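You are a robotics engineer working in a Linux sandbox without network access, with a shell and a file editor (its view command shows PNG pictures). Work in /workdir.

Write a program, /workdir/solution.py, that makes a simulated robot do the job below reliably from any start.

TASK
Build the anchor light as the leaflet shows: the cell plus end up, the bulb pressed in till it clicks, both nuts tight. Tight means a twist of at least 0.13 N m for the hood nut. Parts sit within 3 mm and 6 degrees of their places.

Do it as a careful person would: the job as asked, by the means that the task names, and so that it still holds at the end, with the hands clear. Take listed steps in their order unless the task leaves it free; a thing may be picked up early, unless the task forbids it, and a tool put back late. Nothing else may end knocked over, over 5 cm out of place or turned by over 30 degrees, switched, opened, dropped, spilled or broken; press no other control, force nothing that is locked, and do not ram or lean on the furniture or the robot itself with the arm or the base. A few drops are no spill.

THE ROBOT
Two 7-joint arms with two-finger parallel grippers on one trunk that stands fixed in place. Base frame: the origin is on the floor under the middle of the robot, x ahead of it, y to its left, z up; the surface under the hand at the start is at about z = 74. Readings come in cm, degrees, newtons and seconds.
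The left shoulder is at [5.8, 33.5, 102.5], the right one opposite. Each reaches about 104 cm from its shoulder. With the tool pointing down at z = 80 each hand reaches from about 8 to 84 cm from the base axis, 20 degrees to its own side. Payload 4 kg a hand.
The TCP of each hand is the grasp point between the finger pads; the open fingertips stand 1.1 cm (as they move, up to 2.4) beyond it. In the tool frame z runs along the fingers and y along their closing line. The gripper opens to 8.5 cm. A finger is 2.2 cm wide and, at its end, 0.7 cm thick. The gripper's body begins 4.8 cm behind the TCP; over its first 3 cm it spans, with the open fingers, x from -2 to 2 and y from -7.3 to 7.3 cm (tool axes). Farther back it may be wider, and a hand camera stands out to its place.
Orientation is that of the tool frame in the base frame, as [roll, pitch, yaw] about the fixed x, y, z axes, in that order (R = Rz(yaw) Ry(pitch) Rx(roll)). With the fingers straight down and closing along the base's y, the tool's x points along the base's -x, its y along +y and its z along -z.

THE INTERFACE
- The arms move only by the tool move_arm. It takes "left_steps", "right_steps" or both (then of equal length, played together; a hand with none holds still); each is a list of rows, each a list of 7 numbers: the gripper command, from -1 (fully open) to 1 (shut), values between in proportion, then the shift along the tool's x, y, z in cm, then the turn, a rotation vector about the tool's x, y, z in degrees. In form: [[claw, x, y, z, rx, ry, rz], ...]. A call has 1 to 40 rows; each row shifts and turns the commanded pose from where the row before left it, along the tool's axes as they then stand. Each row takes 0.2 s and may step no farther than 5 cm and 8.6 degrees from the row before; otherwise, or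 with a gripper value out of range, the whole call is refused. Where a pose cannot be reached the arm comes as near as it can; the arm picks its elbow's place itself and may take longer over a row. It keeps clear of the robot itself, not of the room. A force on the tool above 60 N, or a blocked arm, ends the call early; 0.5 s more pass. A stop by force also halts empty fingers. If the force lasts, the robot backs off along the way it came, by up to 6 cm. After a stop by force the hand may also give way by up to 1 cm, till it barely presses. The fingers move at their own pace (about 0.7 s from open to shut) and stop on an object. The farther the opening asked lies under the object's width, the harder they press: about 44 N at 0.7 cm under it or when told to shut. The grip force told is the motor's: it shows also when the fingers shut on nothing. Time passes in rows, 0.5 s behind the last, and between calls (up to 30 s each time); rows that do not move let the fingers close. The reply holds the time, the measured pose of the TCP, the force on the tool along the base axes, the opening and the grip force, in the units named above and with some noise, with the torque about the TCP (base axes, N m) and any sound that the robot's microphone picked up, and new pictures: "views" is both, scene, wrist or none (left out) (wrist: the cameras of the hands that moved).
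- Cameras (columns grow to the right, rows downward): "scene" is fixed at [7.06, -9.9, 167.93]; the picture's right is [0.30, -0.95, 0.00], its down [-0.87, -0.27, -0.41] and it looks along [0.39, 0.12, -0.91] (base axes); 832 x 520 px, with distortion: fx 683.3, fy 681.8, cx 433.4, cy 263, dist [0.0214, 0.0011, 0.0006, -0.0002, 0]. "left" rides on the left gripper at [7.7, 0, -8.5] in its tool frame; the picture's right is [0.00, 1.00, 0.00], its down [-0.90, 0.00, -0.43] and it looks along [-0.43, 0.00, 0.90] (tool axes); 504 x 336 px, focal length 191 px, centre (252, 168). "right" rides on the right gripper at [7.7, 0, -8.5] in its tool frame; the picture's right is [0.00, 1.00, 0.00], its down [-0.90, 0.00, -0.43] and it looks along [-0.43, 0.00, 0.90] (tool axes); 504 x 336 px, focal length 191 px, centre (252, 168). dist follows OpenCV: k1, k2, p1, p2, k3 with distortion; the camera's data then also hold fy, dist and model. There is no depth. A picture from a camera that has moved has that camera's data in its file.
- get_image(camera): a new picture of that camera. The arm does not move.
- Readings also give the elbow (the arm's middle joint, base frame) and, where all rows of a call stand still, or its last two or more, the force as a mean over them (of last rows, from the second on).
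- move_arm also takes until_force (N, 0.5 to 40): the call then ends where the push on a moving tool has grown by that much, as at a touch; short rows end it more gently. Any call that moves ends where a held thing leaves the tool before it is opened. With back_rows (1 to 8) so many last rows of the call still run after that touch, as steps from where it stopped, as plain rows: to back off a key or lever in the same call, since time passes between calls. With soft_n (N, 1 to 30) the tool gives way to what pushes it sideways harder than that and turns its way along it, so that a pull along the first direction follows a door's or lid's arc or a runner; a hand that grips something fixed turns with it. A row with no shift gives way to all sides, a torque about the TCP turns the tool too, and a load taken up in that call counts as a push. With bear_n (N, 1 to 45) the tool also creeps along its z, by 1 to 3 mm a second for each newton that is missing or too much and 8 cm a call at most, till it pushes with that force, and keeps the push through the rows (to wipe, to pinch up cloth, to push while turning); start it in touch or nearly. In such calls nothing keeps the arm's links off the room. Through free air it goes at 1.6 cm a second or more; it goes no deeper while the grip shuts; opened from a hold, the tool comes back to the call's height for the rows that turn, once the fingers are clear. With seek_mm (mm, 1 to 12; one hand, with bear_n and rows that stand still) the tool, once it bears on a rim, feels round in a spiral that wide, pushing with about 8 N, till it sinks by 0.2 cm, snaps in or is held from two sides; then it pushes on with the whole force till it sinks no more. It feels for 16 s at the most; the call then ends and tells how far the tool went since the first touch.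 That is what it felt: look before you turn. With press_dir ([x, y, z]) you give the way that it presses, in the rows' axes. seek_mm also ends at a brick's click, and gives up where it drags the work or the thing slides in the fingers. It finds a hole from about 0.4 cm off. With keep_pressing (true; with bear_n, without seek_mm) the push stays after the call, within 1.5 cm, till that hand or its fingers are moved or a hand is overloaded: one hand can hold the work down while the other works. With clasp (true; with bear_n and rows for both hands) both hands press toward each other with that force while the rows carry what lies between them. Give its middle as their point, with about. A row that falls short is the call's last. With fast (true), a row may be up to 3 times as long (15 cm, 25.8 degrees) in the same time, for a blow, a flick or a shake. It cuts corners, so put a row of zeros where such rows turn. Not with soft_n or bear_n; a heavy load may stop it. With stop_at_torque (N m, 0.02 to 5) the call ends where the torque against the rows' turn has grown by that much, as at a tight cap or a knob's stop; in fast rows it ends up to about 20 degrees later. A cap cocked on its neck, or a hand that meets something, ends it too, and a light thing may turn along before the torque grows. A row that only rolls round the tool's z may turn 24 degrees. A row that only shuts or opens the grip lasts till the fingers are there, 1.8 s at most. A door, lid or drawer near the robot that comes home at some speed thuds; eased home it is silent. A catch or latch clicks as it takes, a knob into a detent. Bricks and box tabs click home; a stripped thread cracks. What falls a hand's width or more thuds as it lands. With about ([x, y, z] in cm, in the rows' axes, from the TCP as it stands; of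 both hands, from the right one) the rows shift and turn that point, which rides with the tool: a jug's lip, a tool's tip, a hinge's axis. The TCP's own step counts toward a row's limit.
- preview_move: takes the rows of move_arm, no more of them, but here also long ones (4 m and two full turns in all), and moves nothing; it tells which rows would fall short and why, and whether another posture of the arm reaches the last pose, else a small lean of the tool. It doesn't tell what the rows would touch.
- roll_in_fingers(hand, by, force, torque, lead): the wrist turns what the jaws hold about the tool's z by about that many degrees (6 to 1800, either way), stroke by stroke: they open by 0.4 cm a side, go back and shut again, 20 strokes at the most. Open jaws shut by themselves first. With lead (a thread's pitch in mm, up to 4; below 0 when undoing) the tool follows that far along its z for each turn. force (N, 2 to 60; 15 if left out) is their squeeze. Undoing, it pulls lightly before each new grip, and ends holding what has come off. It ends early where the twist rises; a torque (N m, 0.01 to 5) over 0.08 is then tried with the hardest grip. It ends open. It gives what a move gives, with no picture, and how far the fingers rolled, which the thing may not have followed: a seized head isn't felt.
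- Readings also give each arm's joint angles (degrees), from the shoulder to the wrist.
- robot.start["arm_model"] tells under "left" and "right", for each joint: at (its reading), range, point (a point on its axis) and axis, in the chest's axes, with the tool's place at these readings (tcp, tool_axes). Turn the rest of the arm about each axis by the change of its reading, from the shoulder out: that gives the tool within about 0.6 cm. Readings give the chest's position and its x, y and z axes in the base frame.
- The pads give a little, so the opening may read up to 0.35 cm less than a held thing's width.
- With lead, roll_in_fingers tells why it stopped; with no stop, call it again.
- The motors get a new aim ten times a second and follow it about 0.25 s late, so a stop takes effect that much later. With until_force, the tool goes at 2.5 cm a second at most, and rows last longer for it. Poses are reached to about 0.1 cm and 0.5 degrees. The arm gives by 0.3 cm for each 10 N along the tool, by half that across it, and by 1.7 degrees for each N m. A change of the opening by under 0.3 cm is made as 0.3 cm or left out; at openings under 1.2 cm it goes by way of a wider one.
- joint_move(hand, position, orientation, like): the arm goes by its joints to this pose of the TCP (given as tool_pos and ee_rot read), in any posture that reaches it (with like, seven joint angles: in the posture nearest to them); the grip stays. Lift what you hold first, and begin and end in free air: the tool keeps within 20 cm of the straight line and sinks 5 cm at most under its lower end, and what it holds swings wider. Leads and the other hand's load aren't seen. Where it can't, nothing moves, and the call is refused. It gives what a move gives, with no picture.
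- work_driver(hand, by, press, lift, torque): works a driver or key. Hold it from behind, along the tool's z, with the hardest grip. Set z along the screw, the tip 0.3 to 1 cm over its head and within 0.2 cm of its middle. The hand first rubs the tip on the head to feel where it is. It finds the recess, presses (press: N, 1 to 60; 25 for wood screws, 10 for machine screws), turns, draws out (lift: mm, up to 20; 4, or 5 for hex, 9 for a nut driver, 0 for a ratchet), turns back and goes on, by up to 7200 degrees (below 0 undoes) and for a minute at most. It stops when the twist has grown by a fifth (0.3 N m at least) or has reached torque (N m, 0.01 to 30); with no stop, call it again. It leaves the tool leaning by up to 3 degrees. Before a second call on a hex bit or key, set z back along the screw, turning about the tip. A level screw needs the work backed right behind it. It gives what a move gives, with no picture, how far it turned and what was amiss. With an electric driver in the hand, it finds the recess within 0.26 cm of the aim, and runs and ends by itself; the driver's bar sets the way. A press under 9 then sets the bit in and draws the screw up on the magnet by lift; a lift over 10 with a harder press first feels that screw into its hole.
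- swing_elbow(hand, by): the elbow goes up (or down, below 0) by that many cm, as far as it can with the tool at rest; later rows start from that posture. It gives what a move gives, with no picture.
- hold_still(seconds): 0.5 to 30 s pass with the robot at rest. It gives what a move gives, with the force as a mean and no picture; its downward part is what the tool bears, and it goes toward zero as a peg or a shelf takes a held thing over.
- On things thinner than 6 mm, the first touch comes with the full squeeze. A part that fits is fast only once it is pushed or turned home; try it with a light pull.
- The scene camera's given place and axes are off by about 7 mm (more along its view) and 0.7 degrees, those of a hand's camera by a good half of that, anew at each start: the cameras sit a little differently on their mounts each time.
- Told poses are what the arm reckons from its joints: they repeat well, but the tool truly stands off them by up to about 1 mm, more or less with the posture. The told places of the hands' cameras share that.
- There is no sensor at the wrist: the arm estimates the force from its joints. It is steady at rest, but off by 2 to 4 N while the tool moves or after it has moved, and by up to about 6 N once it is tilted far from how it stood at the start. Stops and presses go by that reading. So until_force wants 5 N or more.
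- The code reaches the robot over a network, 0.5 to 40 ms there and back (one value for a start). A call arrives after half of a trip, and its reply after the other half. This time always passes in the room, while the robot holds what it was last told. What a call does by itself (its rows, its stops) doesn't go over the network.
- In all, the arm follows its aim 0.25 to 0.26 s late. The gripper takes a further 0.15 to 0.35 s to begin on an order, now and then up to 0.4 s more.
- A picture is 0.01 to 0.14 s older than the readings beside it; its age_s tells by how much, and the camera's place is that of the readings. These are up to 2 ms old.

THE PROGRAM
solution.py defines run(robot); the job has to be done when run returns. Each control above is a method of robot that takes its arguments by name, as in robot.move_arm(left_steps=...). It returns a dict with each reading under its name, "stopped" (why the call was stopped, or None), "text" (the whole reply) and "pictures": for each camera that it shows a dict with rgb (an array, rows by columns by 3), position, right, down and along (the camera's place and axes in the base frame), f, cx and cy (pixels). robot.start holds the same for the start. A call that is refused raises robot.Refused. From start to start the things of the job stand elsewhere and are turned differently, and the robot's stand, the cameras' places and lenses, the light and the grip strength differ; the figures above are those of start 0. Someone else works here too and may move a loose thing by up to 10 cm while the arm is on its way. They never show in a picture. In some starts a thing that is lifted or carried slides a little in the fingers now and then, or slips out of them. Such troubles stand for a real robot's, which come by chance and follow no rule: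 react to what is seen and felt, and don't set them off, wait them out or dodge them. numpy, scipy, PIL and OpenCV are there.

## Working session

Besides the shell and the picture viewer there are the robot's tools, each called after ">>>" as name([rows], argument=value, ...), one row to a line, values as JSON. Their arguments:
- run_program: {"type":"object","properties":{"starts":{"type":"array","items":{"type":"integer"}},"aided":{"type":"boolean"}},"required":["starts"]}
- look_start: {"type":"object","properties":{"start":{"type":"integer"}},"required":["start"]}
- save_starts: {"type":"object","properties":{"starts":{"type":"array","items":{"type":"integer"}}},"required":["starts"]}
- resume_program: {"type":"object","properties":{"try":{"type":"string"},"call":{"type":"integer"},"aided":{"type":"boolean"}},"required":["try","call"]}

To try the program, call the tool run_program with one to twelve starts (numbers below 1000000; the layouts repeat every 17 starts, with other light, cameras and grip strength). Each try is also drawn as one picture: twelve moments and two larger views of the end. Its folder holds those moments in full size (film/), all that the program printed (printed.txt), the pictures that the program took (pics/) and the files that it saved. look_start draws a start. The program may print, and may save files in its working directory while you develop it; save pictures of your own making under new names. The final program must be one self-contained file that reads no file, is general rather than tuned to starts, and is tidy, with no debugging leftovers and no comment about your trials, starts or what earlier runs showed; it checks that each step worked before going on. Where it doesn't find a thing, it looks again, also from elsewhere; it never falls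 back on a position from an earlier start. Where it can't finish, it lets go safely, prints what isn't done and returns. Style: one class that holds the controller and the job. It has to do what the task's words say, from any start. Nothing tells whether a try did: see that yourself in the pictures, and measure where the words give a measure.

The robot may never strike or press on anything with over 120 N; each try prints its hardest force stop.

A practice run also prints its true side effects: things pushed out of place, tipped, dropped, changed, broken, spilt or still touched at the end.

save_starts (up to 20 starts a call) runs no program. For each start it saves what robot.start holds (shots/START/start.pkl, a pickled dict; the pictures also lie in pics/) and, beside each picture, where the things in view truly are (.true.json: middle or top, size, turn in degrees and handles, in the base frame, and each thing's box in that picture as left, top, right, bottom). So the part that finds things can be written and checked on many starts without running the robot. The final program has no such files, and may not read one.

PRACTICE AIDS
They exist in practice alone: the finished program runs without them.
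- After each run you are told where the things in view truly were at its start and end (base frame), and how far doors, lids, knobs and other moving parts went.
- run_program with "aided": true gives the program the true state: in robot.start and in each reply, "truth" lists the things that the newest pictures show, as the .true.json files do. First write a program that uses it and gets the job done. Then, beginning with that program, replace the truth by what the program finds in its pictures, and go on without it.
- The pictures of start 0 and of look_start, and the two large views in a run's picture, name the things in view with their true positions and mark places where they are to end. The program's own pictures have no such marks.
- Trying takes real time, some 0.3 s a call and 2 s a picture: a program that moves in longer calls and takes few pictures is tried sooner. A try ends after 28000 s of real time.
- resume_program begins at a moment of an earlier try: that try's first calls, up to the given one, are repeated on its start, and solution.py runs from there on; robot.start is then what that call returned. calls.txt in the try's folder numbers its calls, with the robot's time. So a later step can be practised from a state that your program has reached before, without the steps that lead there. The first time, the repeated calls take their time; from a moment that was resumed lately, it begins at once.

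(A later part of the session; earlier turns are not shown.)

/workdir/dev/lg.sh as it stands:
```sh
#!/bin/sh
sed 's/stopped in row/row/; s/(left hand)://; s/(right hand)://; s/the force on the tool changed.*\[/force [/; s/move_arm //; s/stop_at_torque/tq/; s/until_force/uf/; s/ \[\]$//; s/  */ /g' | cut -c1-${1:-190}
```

```bash
cd /workdir && grep -n "PLAN nut" runs/038_start110/log.txt; awk '/PLAN nut/{f=1} f' runs/038_start110/log.txt | dev/lg.sh 170 | head -120
```

```text
97:PLAN nut right seats=True [ 41.53 -23.2   78.18] lean 0 yaw -160 cost 0.7 open 4.2 -> [46.55 -4.11 92.58] lean 0 yaw -45 cost 3.2 open 3.2 2.7s t=376.7
123:PLAN nut right seats=True [ 42.55 -31.79  77.26] lean 0 yaw -140 cost 0.6 open 4.2 -> [46.56  4.03 92.56] lean 0 yaw -45 cost 3.7 open 3.2 0.9s t=500.4
162:PLAN nut right seats=True [ 51.13 -15.01  78.16] lean 0 yaw -130 cost 0.1 open 4.2 -> [46.45  3.96 92.56] lean 0 yaw -45 cost 3.7 open 3.2 1.2s t=758.8
PLAN nut right seats=True [ 41.53 -23.2 78.18] lean 0 yaw -160 cost 0.7 open 4.2 -> [46.55 -4.11 92.58] lean 0 yaw -45 cost 3.2 open 3.2 2.7s t=376.7
 settle nut v42 0.58 [ 41.56 -23.18 75.93] 
 lower -0.04 [ 0.05 -0.05]
 gap 2.04 28.0 Tz 0.2 yaw -160
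 gap 2.04 27.9 Tz -0.08 yaw -160
 gap 2.04 28.1 Tz 0.18 yaw -45
 fit/watch nut v43 0.46 moved [-0.02 -0.01 0.01] [-0. 0.99 0.05] 
 fit/seat base v43 0.46 moved [ 0.02 -0.06 -0.02] [-0. -0.01 -0.08] 
 {'uf': 7} right [46.46 -4.1 92.52] F [0.1, -1.5, -1.3] Tz 0.33 g 1.96 t 400.9 | row 9 force
 lower 0.79 [-0.04 0.02]
 gap 1.96 21.0 Tz 0.33 yaw -45
 {'tq': 0.37} right [46.59 -4.2 92.53] F [0.8, 1.1, 0.3] Tz 0.06 g 1.92 t 415.1 | 
 gap 1.92 21.5 Tz 0.06 yaw -45
 {'tq': 0.37} right [46.62 -4.18 92.37] F [0.3, -2.0, -1.4] Tz 0.07 g 1.92 t 429.9 | 
 gap 1.92 21.5 Tz 0.07 yaw -45
 {'tq': 0.37} right [46.57 -4.17 92.36] F [2.6, -0.8, -1.4] Tz 0.2 g 1.92 t 443.9 | 
 gap 1.92 21.3 Tz 0.2 yaw -45
 {'tq': 0.37} right [46.54 -4.16 92.27] F [1.8, 1.4, 0.7] Tz 0.07 g 1.92 t 457.7 | 
 gap 1.92 21.1 Tz 0.07 yaw -45
 {'tq': 0.37} right [46.54 -4.19 92.19] F [2.6, -0.7, -0.3] Tz 0.03 g 1.96 t 473.1 | 
 gap 1.96 20.8 Tz 0.03 yaw -45
 {'tq': 0.37} right [46.56 -4.19 92.16] F [0.1, 0.1, -1.6] Tz 0.14 g 1.96 t 487.3 | 
 gap 1.96 20.9 Tz 0.14 yaw -45
 confirm nut v44 0.59 
 confirm nut v44 0.35 
 search nut r13 v46 0.76 [ 42.55 -31.79 75.02] tilt 0 0.7s
PLAN nut right seats=True [ 42.55 -31.79 77.26] lean 0 yaw -140 cost 0.6 open 4.2 -> [46.56 4.03 92.56] lean 0 yaw -45 cost 3.7 open 3.2 0.9s t=500.4
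 settle nut v47 0.63 [ 42.51 -31.78 75.01] 
 lower 0.04 [ 0.05 -0.08]
 gap 1.96 21.0 Tz 0.05 yaw -140
 gap 1.96 20.9 Tz 0.08 yaw -140
 gap 1.96 21.8 Tz -0.01 yaw -45
 fit/watch nut v48 0.41 moved [-0.02 -0.02 -0. ] [-0. 0.84 -0.02] 
 fit/seat base v48 0.52 moved [-0.11 -0.07 -0. ] [-0. -0.05 -0.04] 
 {'uf': 7} right [46.45 4.07 92.6 ] F [-0.8, -0.1, -1.5] Tz 0.03 g 1.96 t 525.3 | row 9 force
 lower 0.80 [0.02 0.07]
 gap 1.96 21.6 Tz 0.03 yaw -45
 {'tq': 0.37} right [46.52 3.95 92.49] F [1.8, 0.6, -0.2] Tz 0.07 g 1.96 t 541.4 | 
 gap 1.96 20.9 Tz 0.07 yaw -45
 {'tq': 0.37} right [46.47 3.99 92.46] F [2.0, 0.8, -0.5] Tz 0.17 g 1.96 t 556.8 | 
 gap 1.96 21.0 Tz 0.17 yaw -45
 {'tq': 0.37} right [46.37 3.98 92.36] F [3.4, 1.4, -1.7] Tz 0.18 g 1.96 t 570.7 | 
 gap 1.96 21.3 Tz 0.18 yaw -45
 {'tq': 0.37} right [46.53 3.93 92.17] F [0.8, 0.9, -1.1] Tz -0.01 g 1.96 t 584.2 | 
 gap 1.96 20.7 Tz -0.01 yaw -45
 {'tq': 0.37} right [46.48 3.97 92.22] F [1.8, 1.8, -1.2] Tz -0.09 g 1.96 t 600.6 | 
 gap 1.96 20.9 Tz -0.09 yaw -45
 {'tq': 0.37} right [46.33 3.81 92.17] F [1.2, -1.6, -2.0] Tz 0.16 g 2.76 t 611.3 | row 22 the torque grew by the amount asked; the co
 gap 1.92 35.6 Tz -0.01 yaw -45
 {'tq': 0.37} right [46.42 3.94 92.09] F [0.8, -1.5, -2.0] Tz 0.06 g 1.92 t 616.8 | row 5 the torque grew by the amount asked; the com
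 gap 2.04 36.2 Tz 0.0 yaw -45
 gap 1.96 21.4 Tz 0.01 yaw -45
 gap 1.92 20.9 Tz 0.11 yaw -45
 gap 1.92 21.4 Tz 0.13 yaw -45
 gap 1.96 20.8 Tz 0.27 yaw -45
 gap 1.96 20.7 Tz 0.11 yaw -45
 gap 1.96 21.3 Tz 0.03 yaw -45
 gap 2.04 27.9 Tz -0.08 yaw -45
 gap 2.08 27.8 Tz 0.1 yaw -45
TROUBLE Trouble: the nut jams on its thread.
 gap 2.08 35.8 Tz 0.27 yaw -130
 fit/watch nut v49 0.46 moved [-0.01 -0.01 0.13] [ 0.01 -0. 0. ] 
 {'uf': 6} right [ 51.1 -14.99 78.21] F [0.7, -0.8, -1.1] Tz 0.24 g 2.08 t 745.7 | row 13 force
 lower 0.28 [-0. -0.04]
 search nut r13 v51 0.80 [ 51.12 -15.01 75.91] tilt 0 1.0s
PLAN nut right seats=True [ 51.13 -15.01 78.16] lean 0 yaw -130 cost 0.1 open 4.2 -> [46.45 3.96 92.56] lean 0 yaw -45 cost 3.7 open 3.2 1.2s t=758.8
 settle nut v52 0.67 [ 51.11 -14.97 75.9 ] 
 lower 0.01 [ 0.04 -0.04]
 gap 2.08 28.5 Tz 0.12 yaw -130
 gap 2.08 28.4 Tz 0.1 yaw -130
 gap 2.08 28.5 Tz 0.13 yaw -45
 fit/watch nut v53 0.40 moved [-0.02 -0.01 0.03] [-0.01 0.73 0. ] 
 fit/seat base v53 0.50 moved [-0.01 0.09 -0.01] [-0.09 0.03 0.23] 
 {'uf': 7} right [46.41 4.12 92.54] F [-0.3, -1.0, -0.1] Tz 0.08 g 2.08 t 783.0 | row 9 force
 lower 0.75 [0. 0.01]
 gap 2.08 28.6 Tz 0.08 yaw -45
 {'tq': 0.37} right [46.43 4.06 92.45] F [-0.9, 0.5, -1.7] Tz 0.12 g 2.04 t 797.5 | 
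 gap 2.04 28.4 Tz 0.12 yaw -45
 {'tq': 0.37} right [46.44 4.05 92.48] F [1.7, 0.9, -1.0] Tz 0.12 g 2.04 t 811.5 | 
 gap 2.04 28.3 Tz 0.12 yaw -45
 {'tq': 0.37} right [46.39 4.14 92.31] F [-0.2, -0.5, -1.5] Tz 0.15 g 1.92 t 825.7 | 
 gap 1.92 20.8 Tz 0.15 yaw -45
 {'tq': 0.37} right [46.45 4.07 92.26] F [-1.1, 0.2, -0.7] Tz 0.01 g 1.96 t 839.6 | 
 gap 1.96 21.0 Tz 0.01 yaw -44
 {'tq': 0.37} right [46.43 4.07 92.2 ] F [2.3, 1.5, -1.1] Tz 0.12 g 1.96 t 855.2 | 
 gap 1.96 21.6 Tz 0.12 yaw -45
 {'tq': 0.37} right [46.42 4.06 92.09] F [1.3, 1.2, -1.5] Tz 0.17 g 1.96 t 869.6 | 
 gap 1.96 21.7 Tz 0.17 yaw -45
 confirm nut v54 0.58 
 confirm nut v54 0.29 
 {'tq': 0.37} right [46.42 4.06 92.05] F [0.9, 0.3, -2.4] Tz 0.18 g 1.92 t 891.8 | 
 gap 1.92 21.4 Tz 0.18 yaw -45
 {'tq': 0.37} right [46.46 4.05 92.03] F [0.2, -0.5, -1.1] Tz 0.06 g 1.96 t 905.8 | 
 gap 1.96 21.3 Tz 0.06 yaw -45
 {'tq': 0.37} right [46.36 4.07 91.99] F [0.8, -1.5, -0.9] Tz -0.13 g 1.92 t 908.4 | row 5 the torque grew by the amount asked; the com
 gap 2.08 35.5 Tz 0.22 yaw -45
 {'tq': 0.27} right [46.4 4.11 91.89] F [1.0, 0.5, 0.0] Tz -0.08 g 1.96 t 915.7 | row 7 the torque grew by the amount asked; the com
 gap 1.92 35.8 Tz 0.13 yaw -86
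 {'tq': 0.27} right [46.39 4.12 91.9 ] F [0.7, 0.6, -0.8] Tz 0.01 g 1.96 t 919.8 | row 2 the torque grew by the amount asked; the com
 gap 1.96 35.4 Tz 0.1 yaw -88
 {'tq': 0.27} right [46.4 4.04 91.89] F [0.7, 0.3, -0.9] Tz -0.09 g 1.92 t 923.9 | row 2 the torque grew by the amount asked; the com
 TWIST 45 923.9
 state 
 {'tq': 0.37} right [46.51 -4.21 92.09] F [1.3, -0.5, -2.1] Tz -0.06 g 1.92 t 946.4 | 
 gap 1.92 21.0 Tz -0.06 yaw -45
 {'tq': 0.37} right [46.46 -4.26 92.09] F [-0.2, -1.7, -2.7] Tz 0.01 g 1.96 t 947.8 | row 4 the torque grew by the amount asked; the com
 gap 2.08 35.9 Tz 0.0 yaw -45
 {'tq': 0.27} right [46.44 -4.14 91.93] F [-0.1, 0.1, -1.3] Tz 0.2 g 2.08 t 953.4 | row 3 the torque grew by the amount asked; the com
 gap 2.08 35.6 Tz 0.25 yaw -64
 {'tq': 0.27} right [46.39 -4.14 91.93] F [-2.4, 1.0, -2.3] Tz 0.21 g 2.08 t 959.0 | 
 gap 2.08 35.8 Tz 0.09 yaw -90
 {'tq': 0.27} right [46.41 -4.09 91.94] F [0.4, -1.6, -2.4] Tz 0.32 g 2.08 t 965.2 | 
 gap 2.08 35.4 Tz 0.07 yaw -45
 {'tq': 0.27} right [46.42 -4.14 91.97] F [1.0, -1.3, -1.5] Tz 0.09 g 2.04 t 974.0 | row 9 the torque grew by the amount asked; the com
 gap 2.04 36.2 Tz 0.17 yaw -50
 {'tq': 0.27} right [46.46 -4.15 91.98] F [1.7, 0.4, -0.1] Tz 0.26 g 1.96 t 979.3 | row 2 the torque grew by the amount asked; the com
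 gap 1.96 35.9 Tz 0.26 yaw -54
 {'tq': 0.27} right [46.35 -4.06 91.97] F [-1.1, 0.2, -0.9] Tz -0.05 g 1.92 t 983.5 | row 2 the torque grew by the amount asked; the com
 TWIST 193 983.5
 state 
```

View /workdir/runs/038_start110/film.png

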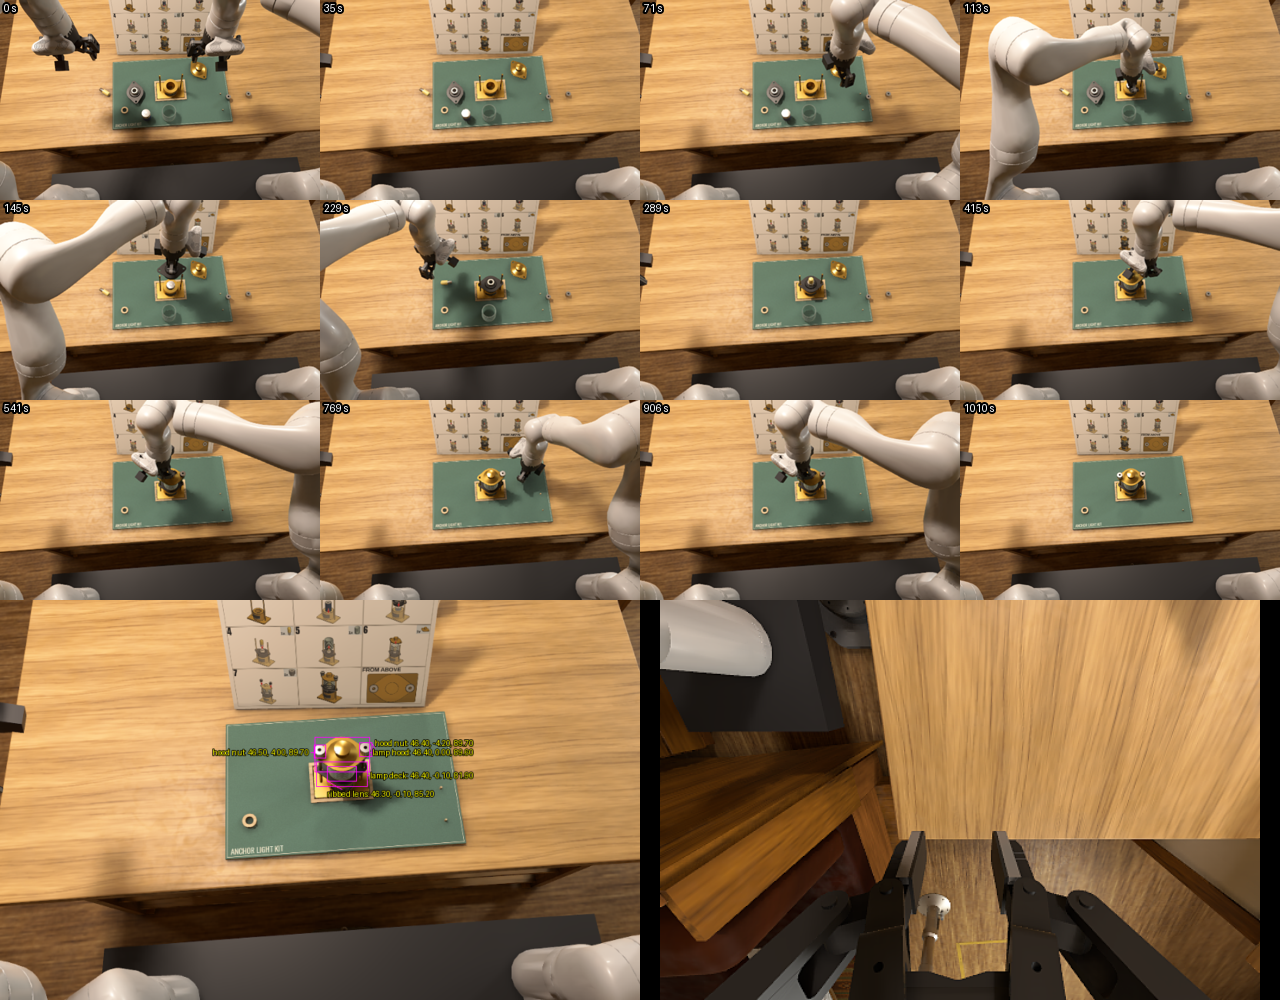

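```bash
cd /workdir && tail -22 runs/038_start110/log.txt | dev/lg.sh 150; for s in 1097 1056; do echo == $s; grep -n -B7 -A8 "TROUBLE" runs/038_start$s/log.txt | dev/lg.sh 170; done
```

```text
 gap 2.08 35.9 Tz 0.0 yaw -45
 {'tq': 0.27} right [46.44 -4.14 91.93] F [-0.1, 0.1, -1.3] Tz 0.2 g 2.08 t 953.4 | row 3 the torque grew by the amount asked; the com
 gap 2.08 35.6 Tz 0.25 yaw -64
 {'tq': 0.27} right [46.39 -4.14 91.93] F [-2.4, 1.0, -2.3] Tz 0.21 g 2.08 t 959.0 | 
 gap 2.08 35.8 Tz 0.09 yaw -90
 {'tq': 0.27} right [46.41 -4.09 91.94] F [0.4, -1.6, -2.4] Tz 0.32 g 2.08 t 965.2 | 
 gap 2.08 35.4 Tz 0.07 yaw -45
 {'tq': 0.27} right [46.42 -4.14 91.97] F [1.0, -1.3, -1.5] Tz 0.09 g 2.04 t 974.0 | row 9 the torque grew by the amount asked; the com
 gap 2.04 36.2 Tz 0.17 yaw -50
 {'tq': 0.27} right [46.46 -4.15 91.98] F [1.7, 0.4, -0.1] Tz 0.26 g 1.96 t 979.3 | row 2 the torque grew by the amount asked; the com
 gap 1.96 35.9 Tz 0.26 yaw -54
 {'tq': 0.27} right [46.35 -4.06 91.97] F [-1.1, 0.2, -0.9] Tz -0.05 g 1.92 t 983.5 | row 2 the torque grew by the amount asked; the com
 TWIST 193 983.5
 state 
 gap 1.92 35.9 Tz 0.17 yaw -45
 {'tq': 0.27} right [46.45 4.12 91.85] F [2.1, 0.3, -2.5] Tz 0.19 g 1.96 t 994.8 | row 2 the torque grew by the amount asked; the com
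 gap 1.96 35.4 Tz 0.23 yaw -47
 {'tq': 0.27} right [46.45 4.12 91.84] F [1.6, 0.7, -2.9] Tz 0.19 g 1.96 t 999.3 | row 2 the torque grew by the amount asked; the com
 TWIST 2 999.3
 state 
SAY The anchor light is built.
END 1010.0 [315]
== 1097
11- search cell r13 v12 0.70 [40.93 18.46 77.88] tilt 0 0.8s
12-PLAN cell left seats=True [40.95 18.45 81.89] lean 0 yaw 130 cost 0.3 open 5.5 -> [51.52 5. 82.53] lean 0 yaw 100 cost 9.4 open 4.5 3.0s t=86.9
13- settle cell v13 0.65 [40.93 18.46 77.89] 
14- lower 0.02 [ 0.02 -0.03]
15- gap 3.27 40.1 Tz 0.08 yaw 130
16- gap 3.27 39.7 Tz -0.13 yaw 130
17- {} left [51.38 4.97 99.97] F [-0.8, 0.6, 0.5] Tz 0.02 g 1.85 t 102.0 | row 10 the held thing left the tool; the commanded ['heard: thud']
18:TROUBLE Trouble: the left arm stopped: row 10 the held thing left the tool; the commanded pose is now the measured one.
19- search cell r13 v15 0.69 [45.46 11.88 76.57] tilt 90 0.8s
20- search cell r13 v17 0.70 [45.42 11.94 76.56] tilt 90 0.9s
21-PLAN cell right seats=False [44.4 12.93 77.72] lean 35 yaw -44 cost 2.4 open 5.5 -> [ 60.53 -11.16 79.37] lean 55 yaw -90 cost 2.8 open 4.5 14.2s t=133.2
22- settle cell v18 0.46 [45.5 11.96 76.72] 
23- lower -0.09 [-0.01 -0.03]
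24- gap 3.27 39.6 Tz -0.06 yaw -43
25- gap 3.27 39.5 Tz -0.09 yaw -43
26- gap 3.27 40.1 Tz 0.14 yaw -90
--
29- lower 0.34 [-0.08 -0.01]
30- search cell r13 v21 0.79 [60.47 -9.94 77.93] tilt 0 0.8s
31-PLAN cell right seats=True [60.49 -9.93 81.94] lean 0 yaw -140 cost 1.0 open 5.5 -> [51.52 5. 82.53] lean 0 yaw -100 cost 10.0 open 4.5 2.1s t=179.9
32- settle cell v22 0.75 [60.49 -9.93 77.96] 
33- lower 0.07 [ 0.08 -0.03]
34- gap 3.27 39.7 Tz -0.22 yaw -140
35- {} right [60.56 -9.86 88.63] F [-0.2, -0.6, -1.2] Tz -0.37 g 1.82 t 192.2 | row 6 the held thing left the tool; the commanded 
36:TROUBLE Trouble: the right arm stopped: row 6 the held thing left the tool; the commanded pose is now the measured one.
37- search cell r13 v24 0.79 [60.44 -9.91 77.94] tilt 0 0.7s
38-PLAN cell right seats=True [60.45 -9.9 81.95] lean 0 yaw -140 cost 1.0 open 5.5 -> [51.52 5. 82.53] lean 0 yaw -100 cost 10.0 open 4.5 2.4s t=202.4
39- settle cell v25 0.76 [60.47 -9.9 77.97] 
40- lower -0.09 [ 0.02 -0.04]
41- gap 3.27 39.6 Tz -0.12 yaw -140
42- gap 3.27 39.9 Tz -0.3 yaw -140
43- gap 3.27 39.9 Tz 0.15 yaw -100
44- fit/watch cell v26 0.62 moved [-0.01 -0. -0.04] [ 0.05 -0.07 0. ] 
== 1056
141- lower 0.41 [-0. -0.02]
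142- search nut r13 v54 0.80 [ 46.55 -24.92 75.93] tilt 0 1.2s
143-PLAN nut right seats=True [ 46.55 -24.92 78.18] lean 0 yaw -140 cost 0.2 open 4.2 -> [46.52 -5.86 92.68] lean 0 yaw -45 cost 3.1 open 3.2 1.5s t=628.4
144- settle nut v55 0.70 [ 46.56 -24.97 75.92] 
145- lower 0.00 [0.09 0.04]
146- gap 2.04 42.3 Tz 0.12 yaw -140
147- {} right [ 46.68 -24.91 82.93] F [-0.9, -0.4, -1.3] Tz 0.15 g 1.2 t 641.7 | row 5 the held thing left the tool; the commanded 
148:TROUBLE Trouble: the right arm stopped: row 5 the held thing left the tool; the commanded pose is now the measured one.
149- search nut r13 v57 0.64 [ 45.26 -23.83 75.94] tilt 90 1.1s
150-PLAN nut right seats=False [ 45.61 -24.17 77.79] lean 0 yaw -224 cost 1.1 open 4.2 -> [ 51.05 -27.4 77.77] lean 0 yaw -90 cost 0.2 open 3.2 26.9s t=652.0
151- settle nut v58 0.70 [ 45.29 -23.73 75.93] 
152- lower -0.01 [-0.01 -0.12]
153- gap 1.96 42.7 Tz 0.09 yaw -225
154- gap 1.96 42.3 Tz 0.0 yaw -225
155- gap 1.92 42.9 Tz 0.06 yaw -90
156- fit/watch nut v59 0.56 moved [-0.03 -0. 0. ] [ 0. 0.14 -0.09] 
```

```bash
cd /workdir && for s in 110 1097 1039 1032 1099 1056; do echo == $s; grep -E "search|settle|confirm" runs/038_start$s/log.txt | awk '{ if($1=="search") printf "%s:%s:%s ", $2,$3,$5; else if($1=="settle") printf "(s %s) ", $4; else printf "[c %s] ", $4 } END {print ""}'; grep -E "TWIST" runs/038_start$s/log.txt | tr '\n' ' '; grep -c "heard" runs/038_start$s/log.txt;  grep -o "heard[^']*" runs/038_start$s/log.txt | sort | uniq -c; done
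```

```text
== 110
(s 0.62) deck:r48:0.81 hood:r48:0.73 lens:r48:0.72 cell:r48:0.69 bulb:r48:0.56 nut:r48:0.61 nut:r48:0.61 cell:r13:0.76 (s 0.68) [c 0.60] [c 0.31] deck:r13:0.80 (s 0.78) [c 0.68] [c 0.51] bulb:r13:0.61 (s 0.42) bulb:r13:0.58 (s 0.58) [c 0.52] [c 0.13] lens:r13:0.66 (s 0.74) [c 0.69] [c 0.45] hood:r13:0.78 (s 0.74) [c 0.68] [c 0.51] nut:r13:0.69 (s 0.58) [c 0.59] [c 0.35] nut:r13:0.76 (s 0.63) nut:r13:0.80 (s 0.67) [c 0.58] [c 0.29] 
  TWIST 45 923.9   TWIST 193 983.5   TWIST 2 999.3 1
      1 heard: snap
== 1097
(s 0.66) deck:r48:0.78 hood:r48:0.69 lens:r48:0.71 cell:r48:0.70 bulb:r48:0.48 nut:r48:0.65 nut:r48:0.60 cell:r13:0.70 (s 0.65) cell:r13:0.69 cell:r13:0.70 (s 0.46) cell:r13:0.79 (s 0.75) cell:r13:0.79 (s 0.76) [c 0.64] [c 0.32] deck:r13:0.77 (s 0.74) [c 0.70] [c 0.50] bulb:r13:0.53 (s 0.56) bulb:r13:0.65 (s 0.58) [c 0.53] [c 0.52] lens:r13:0.71 (s 0.75) [c 0.68] [c 0.47] hood:r13:0.71 (s 0.72) [c 0.66] [c 0.45] nut:r13:0.73 (s 0.67) [c 0.51] [c 0.25] nut:r13:0.77 (s 0.64) [c 0.61] [c 0.34] 
  TWIST 42 793.2   TWIST 1 850.6   TWIST 1 872.2 2
      1 heard: snap
      1 heard: thud
== 1039
(s 0.66) deck:r48:0.78 hood:r48:0.66 lens:r48:0.76 cell:r48:0.65 bulb:r48:0.47 nut:r48:0.75 nut:r48:0.73 cell:r13:0.69 (s 0.50) cell:r13:0.76 (s 0.66) [c 0.57] [c 0.32] deck:r13:0.80 (s 0.80) [c 0.70] [c 0.53] bulb:r13:0.56 (s 0.67) bulb:r13:0.66 (s 0.51) [c 0.46] [c 0.46] lens:r13:0.75 (s 0.77) [c 0.66] [c 0.50] hood:r13:0.73 (s 0.69) [c 0.67] [c 0.50] nut:r13:0.81 (s 0.62) [c 0.59] [c 0.34] nut:r13:0.80 (s 0.43) nut:r13:0.81 (s 0.67) [c 0.57] [c 0.29] 
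  TWIST 33 779.4   TWIST 17 833.9   TWIST 2 848.7 1
      1 heard: snap
== 1032
(s 0.63) deck:r48:0.82 hood:r48:0.68 lens:r48:0.70 cell:r48:0.73 bulb:r48:0.64 nut:r48:0.68 nut:r48:0.65 cell:r13:0.75 (s 0.25) cell:r13:0.65 cell:r13:0.73 (s 0.70) [c 0.63] [c 0.40] deck:r13:0.81 (s 0.73) [c 0.69] [c 0.48] bulb:r13:0.63 (s 0.65) bulb:r13:0.71 (s 0.57) [c 0.48] [c 0.12] lens:r13:0.69 (s 0.76) [c 0.65] [c 0.47] hood:r13:0.74 (s 0.70) [c 0.66] [c 0.49] nut:r13:0.78 (s 0.69) [c 0.54] [c 0.33] nut:r13:0.77 (s 0.64) [c 0.57] [c 0.28] 
  TWIST 21 731.5   TWIST 86 793.2   TWIST 21 813.6 1
      1 heard: snap
== 1099
(s 0.65) deck:r48:0.80 hood:r48:0.66 lens:r48:0.73 cell:r48:0.61 bulb:r48:0.60 nut:r48:0.76 nut:r48:0.72 cell:r13:0.64 (s 0.65) cell:r13:0.76 (s 0.74) [c 0.57] [c 0.30] deck:r13:0.76 (s 0.74) [c 0.70] [c 0.49] bulb:r13:0.64 (s 0.63) [c 0.44] [c 0.14] lens:r13:0.70 (s 0.73) [c 0.67] [c 0.50] hood:r13:0.71 (s 0.67) [c 0.67] [c 0.55] nut:r13:0.78 (s 0.65) [c 0.54] [c 0.34] nut:r13:0.72 (s 0.60) [c 0.53] [c 0.30] 
  TWIST 18 698.7   TWIST 32 746.9   TWIST 21 767.9 1
      1 heard: snap
== 1056
(s 0.64) deck:r48:0.78 hood:r48:0.64 lens:r48:0.75 cell:r48:0.64 bulb:r48:0.44 nut:r48:0.72 nut:r48:0.69 cell:r13:0.68 (s 0.52) cell:r13:0.76 (s 0.66) [c 0.51] [c 0.30] deck:r13:0.79 (s 0.80) [c 0.65] [c 0.48] bulb:r13:0.54 (s 0.59) bulb:r13:0.60 (s 0.54) [c 0.46] [c 0.45] lens:r13:0.75 (s 0.76) [c 0.65] [c 0.50] hood:r13:0.69 (s 0.67) [c 0.65] [c 0.47] nut:r13:0.81 (s 0.67) [c 0.61] [c 0.34] nut:r13:0.79 (s 0.52) nut:r13:0.80 (s 0.70) nut:r13:0.64 (s 0.70) nut:r13:0.63 (s 0.78) nut:r13:0.81 (s 0.69) [c 0.58] [c 0.27] 
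  TWIST 19 919.2   TWIST 121 972.4   TWIST 21 994.2 1
      1 heard: snap
```

>>> run_program(starts=[114,115,116,117,118,119,120,121,122,123,124,125])

```text
start 114: the program ran to its end; ended at 778 s after 345 calls; force stops 0; side effects: none; picture: runs/039_start114/film.png
truly, at the start (base frame, cm): blue cell middle [35.8, 21.3, 77.9], turned 17.0 degrees; lamp deck middle [48.5, 19.0, 76.9], turned 57.0 degrees; ribbed lens middle [49.1, -4.7, 78.0], turned -88.0 degrees; lamp hood middle [32.2, 6.6, 76.7], turned -85.0 degrees; yellow bulb middle [31.3, 32.7, 74.9], turned 135.0 degrees; hood nut middle [53.6, 1.7, 75.9], turned -156.0 degrees; hood nut middle [33.9, -22.4, 75.0], turned 82.0 degrees; anchor light base middle [41.5, 5.0, 82.4], turned -90.0 degrees; anchor light kit board middle [41.5, 5.0, 74.8], turned -90.0 degrees; anchor light leaflet middle [69.2, 5.9, 87.3], turned -89.0 degrees
truly, at the end (base frame, cm): lamp deck middle [41.4, 5.0, 81.9], turned 90.0 degrees; ribbed lens middle [41.4, 5.0, 85.2], turned -79.0 degrees; lamp hood middle [41.4, 5.0, 89.6], turned -91.0 degrees; yellow bulb middle [41.4, 5.0, 84.5], turned -163.0 degrees; hood nut middle [41.4, 9.1, 89.7], turned -158.0 degrees; hood nut middle [41.4, 0.9, 89.7], turned 19.0 degrees
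The anchor light is built.

start 115: the program ran to its end; ended at 759 s after 362 calls; force stops 0; side effects: none; picture: runs/039_start115/film.png
truly, at the start (base frame, cm): blue cell middle [59.5, 20.7, 77.9], turned -23.0 degrees; lamp deck middle [47.1, 20.2, 76.9], turned 81.0 degrees; ribbed lens middle [37.2, -18.8, 78.0], turned -97.0 degrees; lamp hood middle [50.0, -11.4, 76.7], turned 29.0 degrees; yellow bulb middle [39.1, 35.1, 75.0], turned -56.0 degrees; hood nut middle [61.4, -2.3, 75.9], turned -176.0 degrees; hood nut middle [59.5, 5.1, 75.9], turned -79.0 degrees; anchor light base middle [46.5, 5.0, 82.4], turned -90.0 degrees; anchor light kit board middle [46.5, 5.0, 74.8], turned -90.0 degrees; anchor light leaflet middle [75.0, 8.3, 87.3], turned -89.0 degrees
truly, at the end (base frame, cm): lamp deck middle [46.4, 5.1, 81.9], turned 90.0 degrees; ribbed lens middle [46.4, 5.0, 85.2], turned -82.0 degrees; lamp hood middle [46.4, 5.0, 89.6], turned 89.0 degrees; hood nut middle [46.4, 0.9, 89.7], turned 129.0 degrees; hood nut middle [46.4, 9.1, 89.7], turned -84.0 degrees
Trouble: the nut has been moved.
The anchor light is built.

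start 116: the program ran to its end; ended at 809 s after 365 calls; force stops 0; side effects: none; picture: runs/039_start116/film.png
truly, at the start (base frame, cm): blue cell middle [40.4, -0.7, 77.9], turned 159.0 degrees; lamp deck middle [55.3, 6.9, 76.9], turned -121.0 degrees; ribbed lens middle [59.2, -9.5, 78.0], turned -126.0 degrees; lamp hood middle [42.1, -21.3, 76.7], turned -177.0 degrees; yellow bulb middle [33.3, 12.2, 75.8], turned 49.0 degrees; hood nut middle [47.3, -32.2, 75.9], turned -121.0 degrees; hood nut middle [60.9, -35.8, 75.0], turned -11.0 degrees; anchor light base middle [46.5, -10.0, 82.4], turned -90.0 degrees; anchor light kit board middle [46.5, -10.0, 74.8], turned -90.0 degrees; anchor light leaflet middle [76.0, -10.0, 87.3], turned -90.0 degrees
truly, at the end (base frame, cm): lamp deck middle [46.6, -9.9, 81.9], turned -91.0 degrees; ribbed lens middle [46.6, -9.9, 85.2], turned -107.0 degrees; lamp hood middle [46.5, -9.9, 89.6], turned -91.0 degrees; yellow bulb middle [46.6, -9.9, 84.5], turned -178.0 degrees; hood nut middle [46.5, -14.0, 89.7], turned -25.0 degrees; hood nut middle [46.6, -5.8, 89.7], turned -75.0 degrees
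The anchor light is built.

start 117: the program ran to its end; ended at 725 s after 319 calls; force stops 0; side effects: none; picture: runs/039_start117/film.png
truly, at the start (base frame, cm): blue cell middle [27.6, -12.7, 77.9], turned 103.0 degrees; lamp deck middle [29.9, 7.7, 76.9], turned 91.0 degrees; ribbed lens middle [35.5, -42.9, 77.1], turned 114.0 degrees; lamp hood middle [52.9, -17.7, 76.7], turned -154.0 degrees; yellow bulb middle [30.9, 21.4, 75.0], turned -46.0 degrees; hood nut middle [55.6, -26.1, 75.9], turned -19.0 degrees; hood nut middle [35.7, -28.1, 75.9], turned 89.0 degrees; anchor light base middle [41.5, -10.0, 82.4], turned -90.0 degrees; anchor light kit board middle [41.5, -10.0, 74.8], turned -90.0 degrees; anchor light leaflet middle [71.0, -10.0, 87.3], turned -90.0 degrees
truly, at the end (base frame, cm): lamp deck middle [41.4, -10.0, 81.9], turned 89.0 degrees; ribbed lens middle [41.5, -10.1, 85.2], turned 144.0 degrees; lamp hood middle [41.5, -10.1, 89.6], turned -91.0 degrees; yellow bulb middle [41.4, -10.0, 84.5], turned -2.0 degrees; hood nut middle [41.4, -14.2, 89.7], turned -64.0 degrees; hood nut middle [41.5, -6.0, 89.7], turned -137.0 degrees
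The anchor light is built.

start 118: the program ran to its end; ended at 754 s after 343 calls; force stops 0; side effects: none; picture: runs/039_start118/film.png
truly, at the start (base frame, cm): blue cell middle [43.1, 18.6, 77.9], turned 10.0 degrees; lamp deck middle [55.1, 22.4, 76.9], turned -35.0 degrees; ribbed lens middle [47.0, -26.7, 77.1], turned 33.0 degrees; lamp hood middle [46.3, 3.8, 76.7], turned 0.0 degrees; yellow bulb middle [42.9, 31.3, 74.9], turned 130.0 degrees; hood nut middle [46.5, -5.7, 75.9], turned -118.0 degrees; hood nut middle [69.3, 11.7, 75.9], turned 78.0 degrees; anchor light base middle [56.5, 5.0, 82.4], turned -90.0 degrees; anchor light kit board middle [56.5, 5.0, 74.8], turned -90.0 degrees; anchor light leaflet middle [83.8, -5.2, 87.3], turned -89.0 degrees
truly, at the end (base frame, cm): lamp deck middle [56.4, 4.9, 81.9], turned -90.0 degrees; ribbed lens middle [56.4, 4.9, 85.2], turned 52.0 degrees; lamp hood middle [56.4, 4.9, 89.6], turned 89.0 degrees; hood nut middle [56.4, 9.1, 89.7], turned -113.0 degrees; hood nut middle [56.4, 0.9, 89.7], turned 34.0 degrees
The anchor light is built.

start 119: the program ran to its end; ended at 754 s after 345 calls; force stops 0; side effects: none; picture: runs/039_start119/film.png
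truly, at the start (base frame, cm): blue cell middle [34.6, 10.0, 77.9], turned 121.0 degrees; lamp deck middle [57.6, 7.5, 76.9], turned -1.0 degrees; ribbed lens middle [55.2, -22.7, 78.0], turned 166.0 degrees; lamp hood middle [57.1, -4.0, 76.7], turned 96.0 degrees; yellow bulb middle [36.9, 21.8, 74.9], turned 138.0 degrees; hood nut middle [35.2, -19.8, 75.9], turned -117.0 degrees; hood nut middle [60.2, -15.8, 75.9], turned 149.0 degrees; anchor light base middle [46.5, -5.0, 82.4], turned -90.0 degrees; anchor light kit board middle [46.5, -5.0, 74.8], turned -90.0 degrees; anchor light leaflet middle [76.0, -5.0, 87.3], turned -90.0 degrees
truly, at the end (base frame, cm): lamp deck middle [46.4, -5.1, 81.9], turned -91.0 degrees; ribbed lens middle [46.4, -5.0, 85.2], turned -175.0 degrees; lamp hood middle [46.5, -5.0, 89.6], turned 89.0 degrees; hood nut middle [46.5, -0.9, 89.7], turned -85.0 degrees; hood nut middle [46.4, -9.1, 89.7], turned 132.0 degrees
The anchor light is built.

start 120: the program ran to its end; ended at 769 s after 341 calls; force stops 0; side effects: none; picture: runs/039_start120/film.png
truly, at the start (base frame, cm): blue cell middle [37.3, -1.0, 77.9], turned -167.0 degrees; lamp deck middle [48.0, 13.0, 76.9], turned -158.0 degrees; ribbed lens middle [38.2, -17.6, 78.0], turned -53.0 degrees; lamp hood middle [43.3, -29.2, 75.8], turned -21.0 degrees; yellow bulb middle [47.9, 21.1, 75.8], turned -46.0 degrees; hood nut middle [65.5, -4.8, 75.9], turned 56.0 degrees; hood nut middle [61.6, 6.2, 75.9], turned 60.0 degrees; anchor light base middle [51.5, 0.0, 82.4], turned -90.0 degrees; anchor light kit board middle [51.5, 0.0, 74.8], turned -90.0 degrees; anchor light leaflet middle [79.5, 0.9, 87.3], turned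 -94.0 degrees
truly, at the end (base frame, cm): lamp deck middle [51.4, 0.0, 81.9], turned 90.0 degrees; ribbed lens middle [51.4, -0.1, 85.2], turned -44.0 degrees; lamp hood middle [51.5, 0.0, 89.6], turned -91.0 degrees; hood nut middle [51.4, -4.1, 89.7], turned 15.0 degrees; hood nut middle [51.4, 4.1, 89.7], turned 77.0 degrees
The anchor light is built.

start 121: the program ran to its end; ended at 470 s after 315 calls; force stops 0; side effects: none; picture: runs/039_start121/film.png
truly, at the start (base frame, cm): blue cell middle [27.1, 0.5, 75.6], turned 90.0 degrees; lamp deck middle [32.6, -18.4, 76.9], turned -95.0 degrees; ribbed lens middle [57.0, -40.7, 77.1], turned 157.0 degrees; lamp hood middle [41.4, -41.7, 75.8], turned 50.0 degrees; yellow bulb middle [48.1, 12.8, 75.8], turned -173.0 degrees; hood nut middle [51.3, -21.8, 75.9], turned 178.0 degrees; hood nut middle [47.0, -18.9, 75.9], turned -151.0 degrees; anchor light base middle [46.5, -10.0, 82.4], turned -90.0 degrees; anchor light leaflet middle [74.5, -8.8, 87.3], turned -88.0 degrees; anchor light kit board middle [46.5, -10.0, 74.8], turned -90.0 degrees
truly, at the end (base frame, cm): lamp deck middle [46.5, -9.9, 81.9], turned -90.0 degrees; ribbed lens middle [57.0, -40.7, 77.1], turned 157.0 degrees; lamp hood middle [41.4, -41.7, 75.8], turned 50.0 degrees; yellow bulb middle [48.0, 12.9, 75.8], turned 169.0 degrees; hood nut middle [51.3, -21.8, 75.9], turned 178.0 degrees; hood nut middle [47.0, -18.9, 75.9], turned -151.0 degrees
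Stopping: the bulb is not to be found. Not done: putting in the bulb, putting in the lens, putting in the hood, putting in the nut, putting in the nut, tightening the nuts.

start 122: the program ran to its end; ended at 868 s after 396 calls; force stops 0; side effects: none; picture: runs/039_start122/film.png
truly, at the start (base frame, cm): blue cell middle [30.9, 14.1, 77.9], turned 142.0 degrees; lamp deck middle [44.1, 17.8, 76.9], turned 50.0 degrees; ribbed lens middle [37.7, -19.3, 78.0], turned -168.0 degrees; lamp hood middle [30.2, 2.2, 76.7], turned -156.0 degrees; yellow bulb middle [28.0, 21.7, 75.8], turned 119.0 degrees; hood nut middle [56.0, -17.6, 75.9], turned 55.0 degrees; hood nut middle [31.4, -30.6, 75.0], turned -84.0 degrees; anchor light base middle [41.5, 0.0, 82.4], turned -90.0 degrees; anchor light kit board middle [41.5, 0.0, 74.8], turned -90.0 degrees; anchor light leaflet middle [69.4, -5.2, 87.3], turned -89.0 degrees
truly, at the end (base frame, cm): lamp deck middle [41.6, 0.0, 81.9], turned 90.0 degrees; ribbed lens middle [41.6, 0.1, 85.2], turned -158.0 degrees; lamp hood middle [41.5, 0.1, 89.6], turned -90.0 degrees; hood nut middle [41.5, -4.0, 89.7], turned 115.0 degrees; hood nut middle [41.6, 4.2, 89.7], turned -168.0 degrees
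Trouble: the deck has been moved.
Trouble: the left arm stopped: stopped in row 6 (left hand): the held thing left the tool; the commanded pose is now the measured one.
The anchor light is built.

start 123: the program ran to its end; ended at 694 s after 320 calls; force stops 0; side effects: none; picture: runs/039_start123/film.png
truly, at the start (base frame, cm): blue cell middle [32.0, -7.0, 77.9], turned -24.0 degrees; lamp deck middle [48.4, 14.8, 76.9], turned -17.0 degrees; ribbed lens middle [57.7, 4.2, 78.0], turned -10.0 degrees; lamp hood middle [34.4, 7.6, 76.7], turned 106.0 degrees; yellow bulb middle [59.4, 21.1, 75.8], turned -78.0 degrees; hood nut middle [52.0, -15.5, 75.9], turned -31.0 degrees; hood nut middle [47.4, -19.1, 75.9], turned -77.0 degrees; anchor light leaflet middle [74.2, 10.6, 87.3], turned -93.0 degrees; anchor light base middle [46.5, 0.0, 82.4], turned -90.0 degrees; anchor light kit board middle [46.5, 0.0, 74.8], turned -90.0 degrees
truly, at the end (base frame, cm): lamp deck middle [46.4, -0.1, 81.9], turned -91.0 degrees; ribbed lens middle [46.4, -0.1, 85.2], turned -18.0 degrees; lamp hood middle [46.4, 0.0, 89.6], turned 89.0 degrees; yellow bulb middle [46.4, -0.1, 84.5], turned -180.0 degrees; hood nut middle [46.5, 4.1, 89.7], turned -37.0 degrees; hood nut middle [46.4, -4.1, 89.7], turned 14.0 degrees
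The anchor light is built.

start 124: the program ran to its end; ended at 851 s after 376 calls; force stops 0; side effects: none; picture: runs/039_start124/film.png
truly, at the start (base frame, cm): blue cell middle [33.8, 15.3, 77.9], turned -174.0 degrees; lamp deck middle [30.2, 25.6, 76.6], turned 98.0 degrees; ribbed lens middle [37.0, -5.4, 78.0], turned 71.0 degrees; lamp hood middle [50.3, -8.6, 76.7], turned 103.0 degrees; yellow bulb middle [44.5, 32.5, 74.9], turned -61.0 degrees; hood nut middle [54.7, 11.8, 75.9], turned 15.0 degrees; hood nut middle [52.9, 2.9, 75.9], turned 119.0 degrees; anchor light base middle [46.5, 5.0, 82.4], turned -90.0 degrees; anchor light kit board middle [46.5, 5.0, 74.8], turned -90.0 degrees
truly, at the end (base frame, cm): lamp deck middle [46.5, 5.0, 81.9], turned 90.0 degrees; ribbed lens middle [46.5, 5.0, 85.2], turned 75.0 degrees; lamp hood middle [46.5, 5.0, 89.6], turned 90.0 degrees; hood nut middle [46.5, 9.2, 89.7], turned -23.0 degrees; hood nut middle [46.4, 1.0, 89.7], turned -72.0 degrees
Trouble: the left arm stopped: stopped in row 6 (left hand): the held thing left the tool; the commanded pose is now the measured one.
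The anchor light is built.

start 125: the program ran to its end; ended at 753 s after 341 calls; force stops 0; side effects: none; picture: runs/039_start125/film.png
truly, at the start (base frame, cm): blue cell middle [52.7, 9.9, 77.9], turned -174.0 degrees; lamp deck middle [65.4, 8.9, 76.9], turned -79.0 degrees; ribbed lens middle [51.2, -35.9, 77.1], turned 24.0 degrees; lamp hood middle [38.3, -3.7, 76.7], turned -66.0 degrees; yellow bulb middle [39.8, 15.2, 75.8], turned -109.0 degrees; hood nut middle [57.8, -8.6, 75.9], turned 31.0 degrees; hood nut middle [56.1, -15.3, 75.9], turned 75.0 degrees; anchor light base middle [51.5, -5.0, 82.4], turned -90.0 degrees; anchor light kit board middle [51.5, -5.0, 74.8], turned -90.0 degrees; anchor light leaflet middle [81.0, -5.0, 87.3], turned -90.0 degrees
truly, at the end (base frame, cm): lamp deck middle [51.6, -5.0, 81.9], turned -90.0 degrees; ribbed lens middle [51.6, -4.9, 85.2], turned 54.0 degrees; lamp hood middle [51.5, -4.9, 89.6], turned -90.0 degrees; yellow bulb middle [51.6, -5.0, 84.5], turned 171.0 degrees; hood nut middle [51.6, -0.8, 89.7], turned -155.0 degrees; hood nut middle [51.5, -9.0, 89.7], turned 150.0 degrees
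The anchor light is built.
```

```bash
cd /workdir; ls runs/039_start121; cat runs/039_start121/log.txt | dev/lg.sh 170
```

```text
calls.txt
film
film.png
log.txt
pics
printed.txt
solution.py
views.pkl
 joint_move {'hand': 'right'} right [ 40. -48.02 108.02] F [0.4, 0.0, -0.3] Tz 0.14 g 8.51 t 4.2 | 
 joint_move {'hand': 'left'} left [ 39.98 47.99 107.99] F [-0.1, -1.3, -0.6] Tz -0.03 g 8.51 t 8.9 | 
 settle base v10 0.65 [46.5 -9.98 82.45] 
 search deck r48 v10 0.80 [ 32.6 -18.38 76.96] tilt 0 9.9s
 search hood r48 v10 0.65 [ 41.39 -41.67 75.85] tilt 0 7.3s
 search lens r48 v10 0.77 [ 57.01 -40.71 77.21] tilt 0 10.0s
 search cell r48 v10 0.65 [27.14 0.43 75.6 ] tilt 90 7.6s
 search bulb r48 v10 0.48 [ 46.91 -18.88 77.26] tilt 0 7.2s
 search nut r48 v10 0.73 [ 51.29 -21.76 75.94] tilt 0 19.2s
 search nut r48 v10 0.44 [47.51 10.93 75.91] tilt 90 26.2s
 search cell r13 v12 0.70 [27.17 0.44 75.64] tilt 90 6.4s
PLAN cell right seats=False [25.75 0.45 76.81] lean 35 yaw -0 cost 3.2 open 5.5 -> [55.66 6.87 79.37] lean 55 yaw -80 cost 2.7 open 4.5 33.5s t=103.7
 settle cell v13 0.50 [27.28 0.44 75.66] 
 lower 0.02 [0. 0.08]
 gap 3.23 44.7 Tz 0.14 yaw -0
 gap 3.23 45.1 Tz 0.3 yaw -1
 gap 3.23 44.8 Tz 0.07 yaw -80
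 fit/watch cell v14 0.70 moved [-0.07 0. -0.01] [ 0.01 -0.44 0.44] 
 lower 0.23 [ 0.06 -0.02]
 search cell r13 v16 0.77 [55.55 8.07 77.9 ] tilt 0 1.1s
PLAN cell left seats=True [55.55 8.07 81.91] lean 0 yaw 130 cost 0.6 open 5.5 -> [46.5 -9.98 82.53] lean 0 yaw 100 cost 10.0 open 4.5 2.7s t=149.8
 settle cell v17 0.68 [55.56 8.07 77.9 ] 
 lower -0.08 [ 0.06 -0.01]
 gap 3.26 45.2 Tz 0.11 yaw 130
 gap 3.26 44.8 Tz 0.06 yaw 130
 gap 3.26 44.5 Tz -0.02 yaw 100
 fit/watch cell v18 0.59 moved [-0.03 0.01 0.03] [-0.06 0.23 -0.03] 
 fit/seat base v18 0.58 moved [-0.01 -0.02 0. ] [-0.01 0. -0.02] 
 {'uf': 7} left [ 46.51 -10.07 82.36] F [-1.4, -1.2, 0.5] Tz -0.13 g 3.26 t 177.8 | row 25 force
 lower 0.67 [-0. 0.02]
 gap 3.26 44.8 Tz -0.13 yaw 101
 confirm cell v19 0.53 
 confirm cell v19 0.31 
 search deck r13 v21 0.81 [ 32.58 -18.41 76.9 ] tilt 0 2.7s
PLAN deck right seats=True [ 32.58 -18.42 79.97] lean 0 yaw -105 cost 1.2 open 4.6 -> [ 46.5 -10. 85.05] lean 0 yaw -100 cost 0.1 open 3.6 5.3s t=195.3
 settle deck v22 0.81 [ 32.56 -18.44 76.88] 
 lower 0.03 [-0.01 -0.03]
 gap 2.43 44.3 Tz -0.05 yaw -105
 gap 2.43 44.7 Tz 0.12 yaw -105
 gap 2.43 44.8 Tz 0.22 yaw -100
 fit/watch deck v23 0.71 moved [ 0.09 -0.01 -0.01] [-0. -0.28 -0.11] 
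 fit/seat base v23 0.59 moved [0.01 0.04 0. ] [ 0.01 -0.02 0.17] 
 {'uf': 7} right [ 46.48 -10.06 84.95] F [2.2, -0.6, 0.4] Tz 0.02 g 2.43 t 222.9 | row 38 force
 lower 0.67 [-0.01 0.03]
 gap 2.43 44.8 Tz 0.02 yaw -100
 confirm deck v24 0.69 
 confirm deck v24 0.53 
 search bulb r13 v26 0.41 [ 46.96 -18.82 77.26] tilt 0 1.4s
 search bulb r13 v28 0.40 [ 46.95 -18.84 77.27] tilt 0 0.8s
 search bulb r48 v38 0.46 [ 46.92 -18.87 77.26] tilt 0 1.7s
 search bulb r13 v40 0.41 [ 46.95 -18.83 77.27] tilt 0 1.2s
 search bulb r13 v42 0.41 [ 46.96 -18.84 77.27] tilt 0 1.2s
 search bulb r48 v52 0.39 [48.25 14.49 75.61] tilt 90 1.3s
 search bulb r13 v54 0.40 [48.17 14.49 75.61] tilt 90 0.9s
 search bulb r13 v56 0.40 [48.16 14.48 75.61] tilt 90 0.9s
 search bulb r48 v66 0.37 [48.2 14.58 75.46] tilt 90 1.7s
SAY Stopping: the bulb is not to be found. Not done: putting in the bulb, putting in the lens, putting in the hood, putting in the nut, putting in the nut, tightening the
END 469.6 [187]
```

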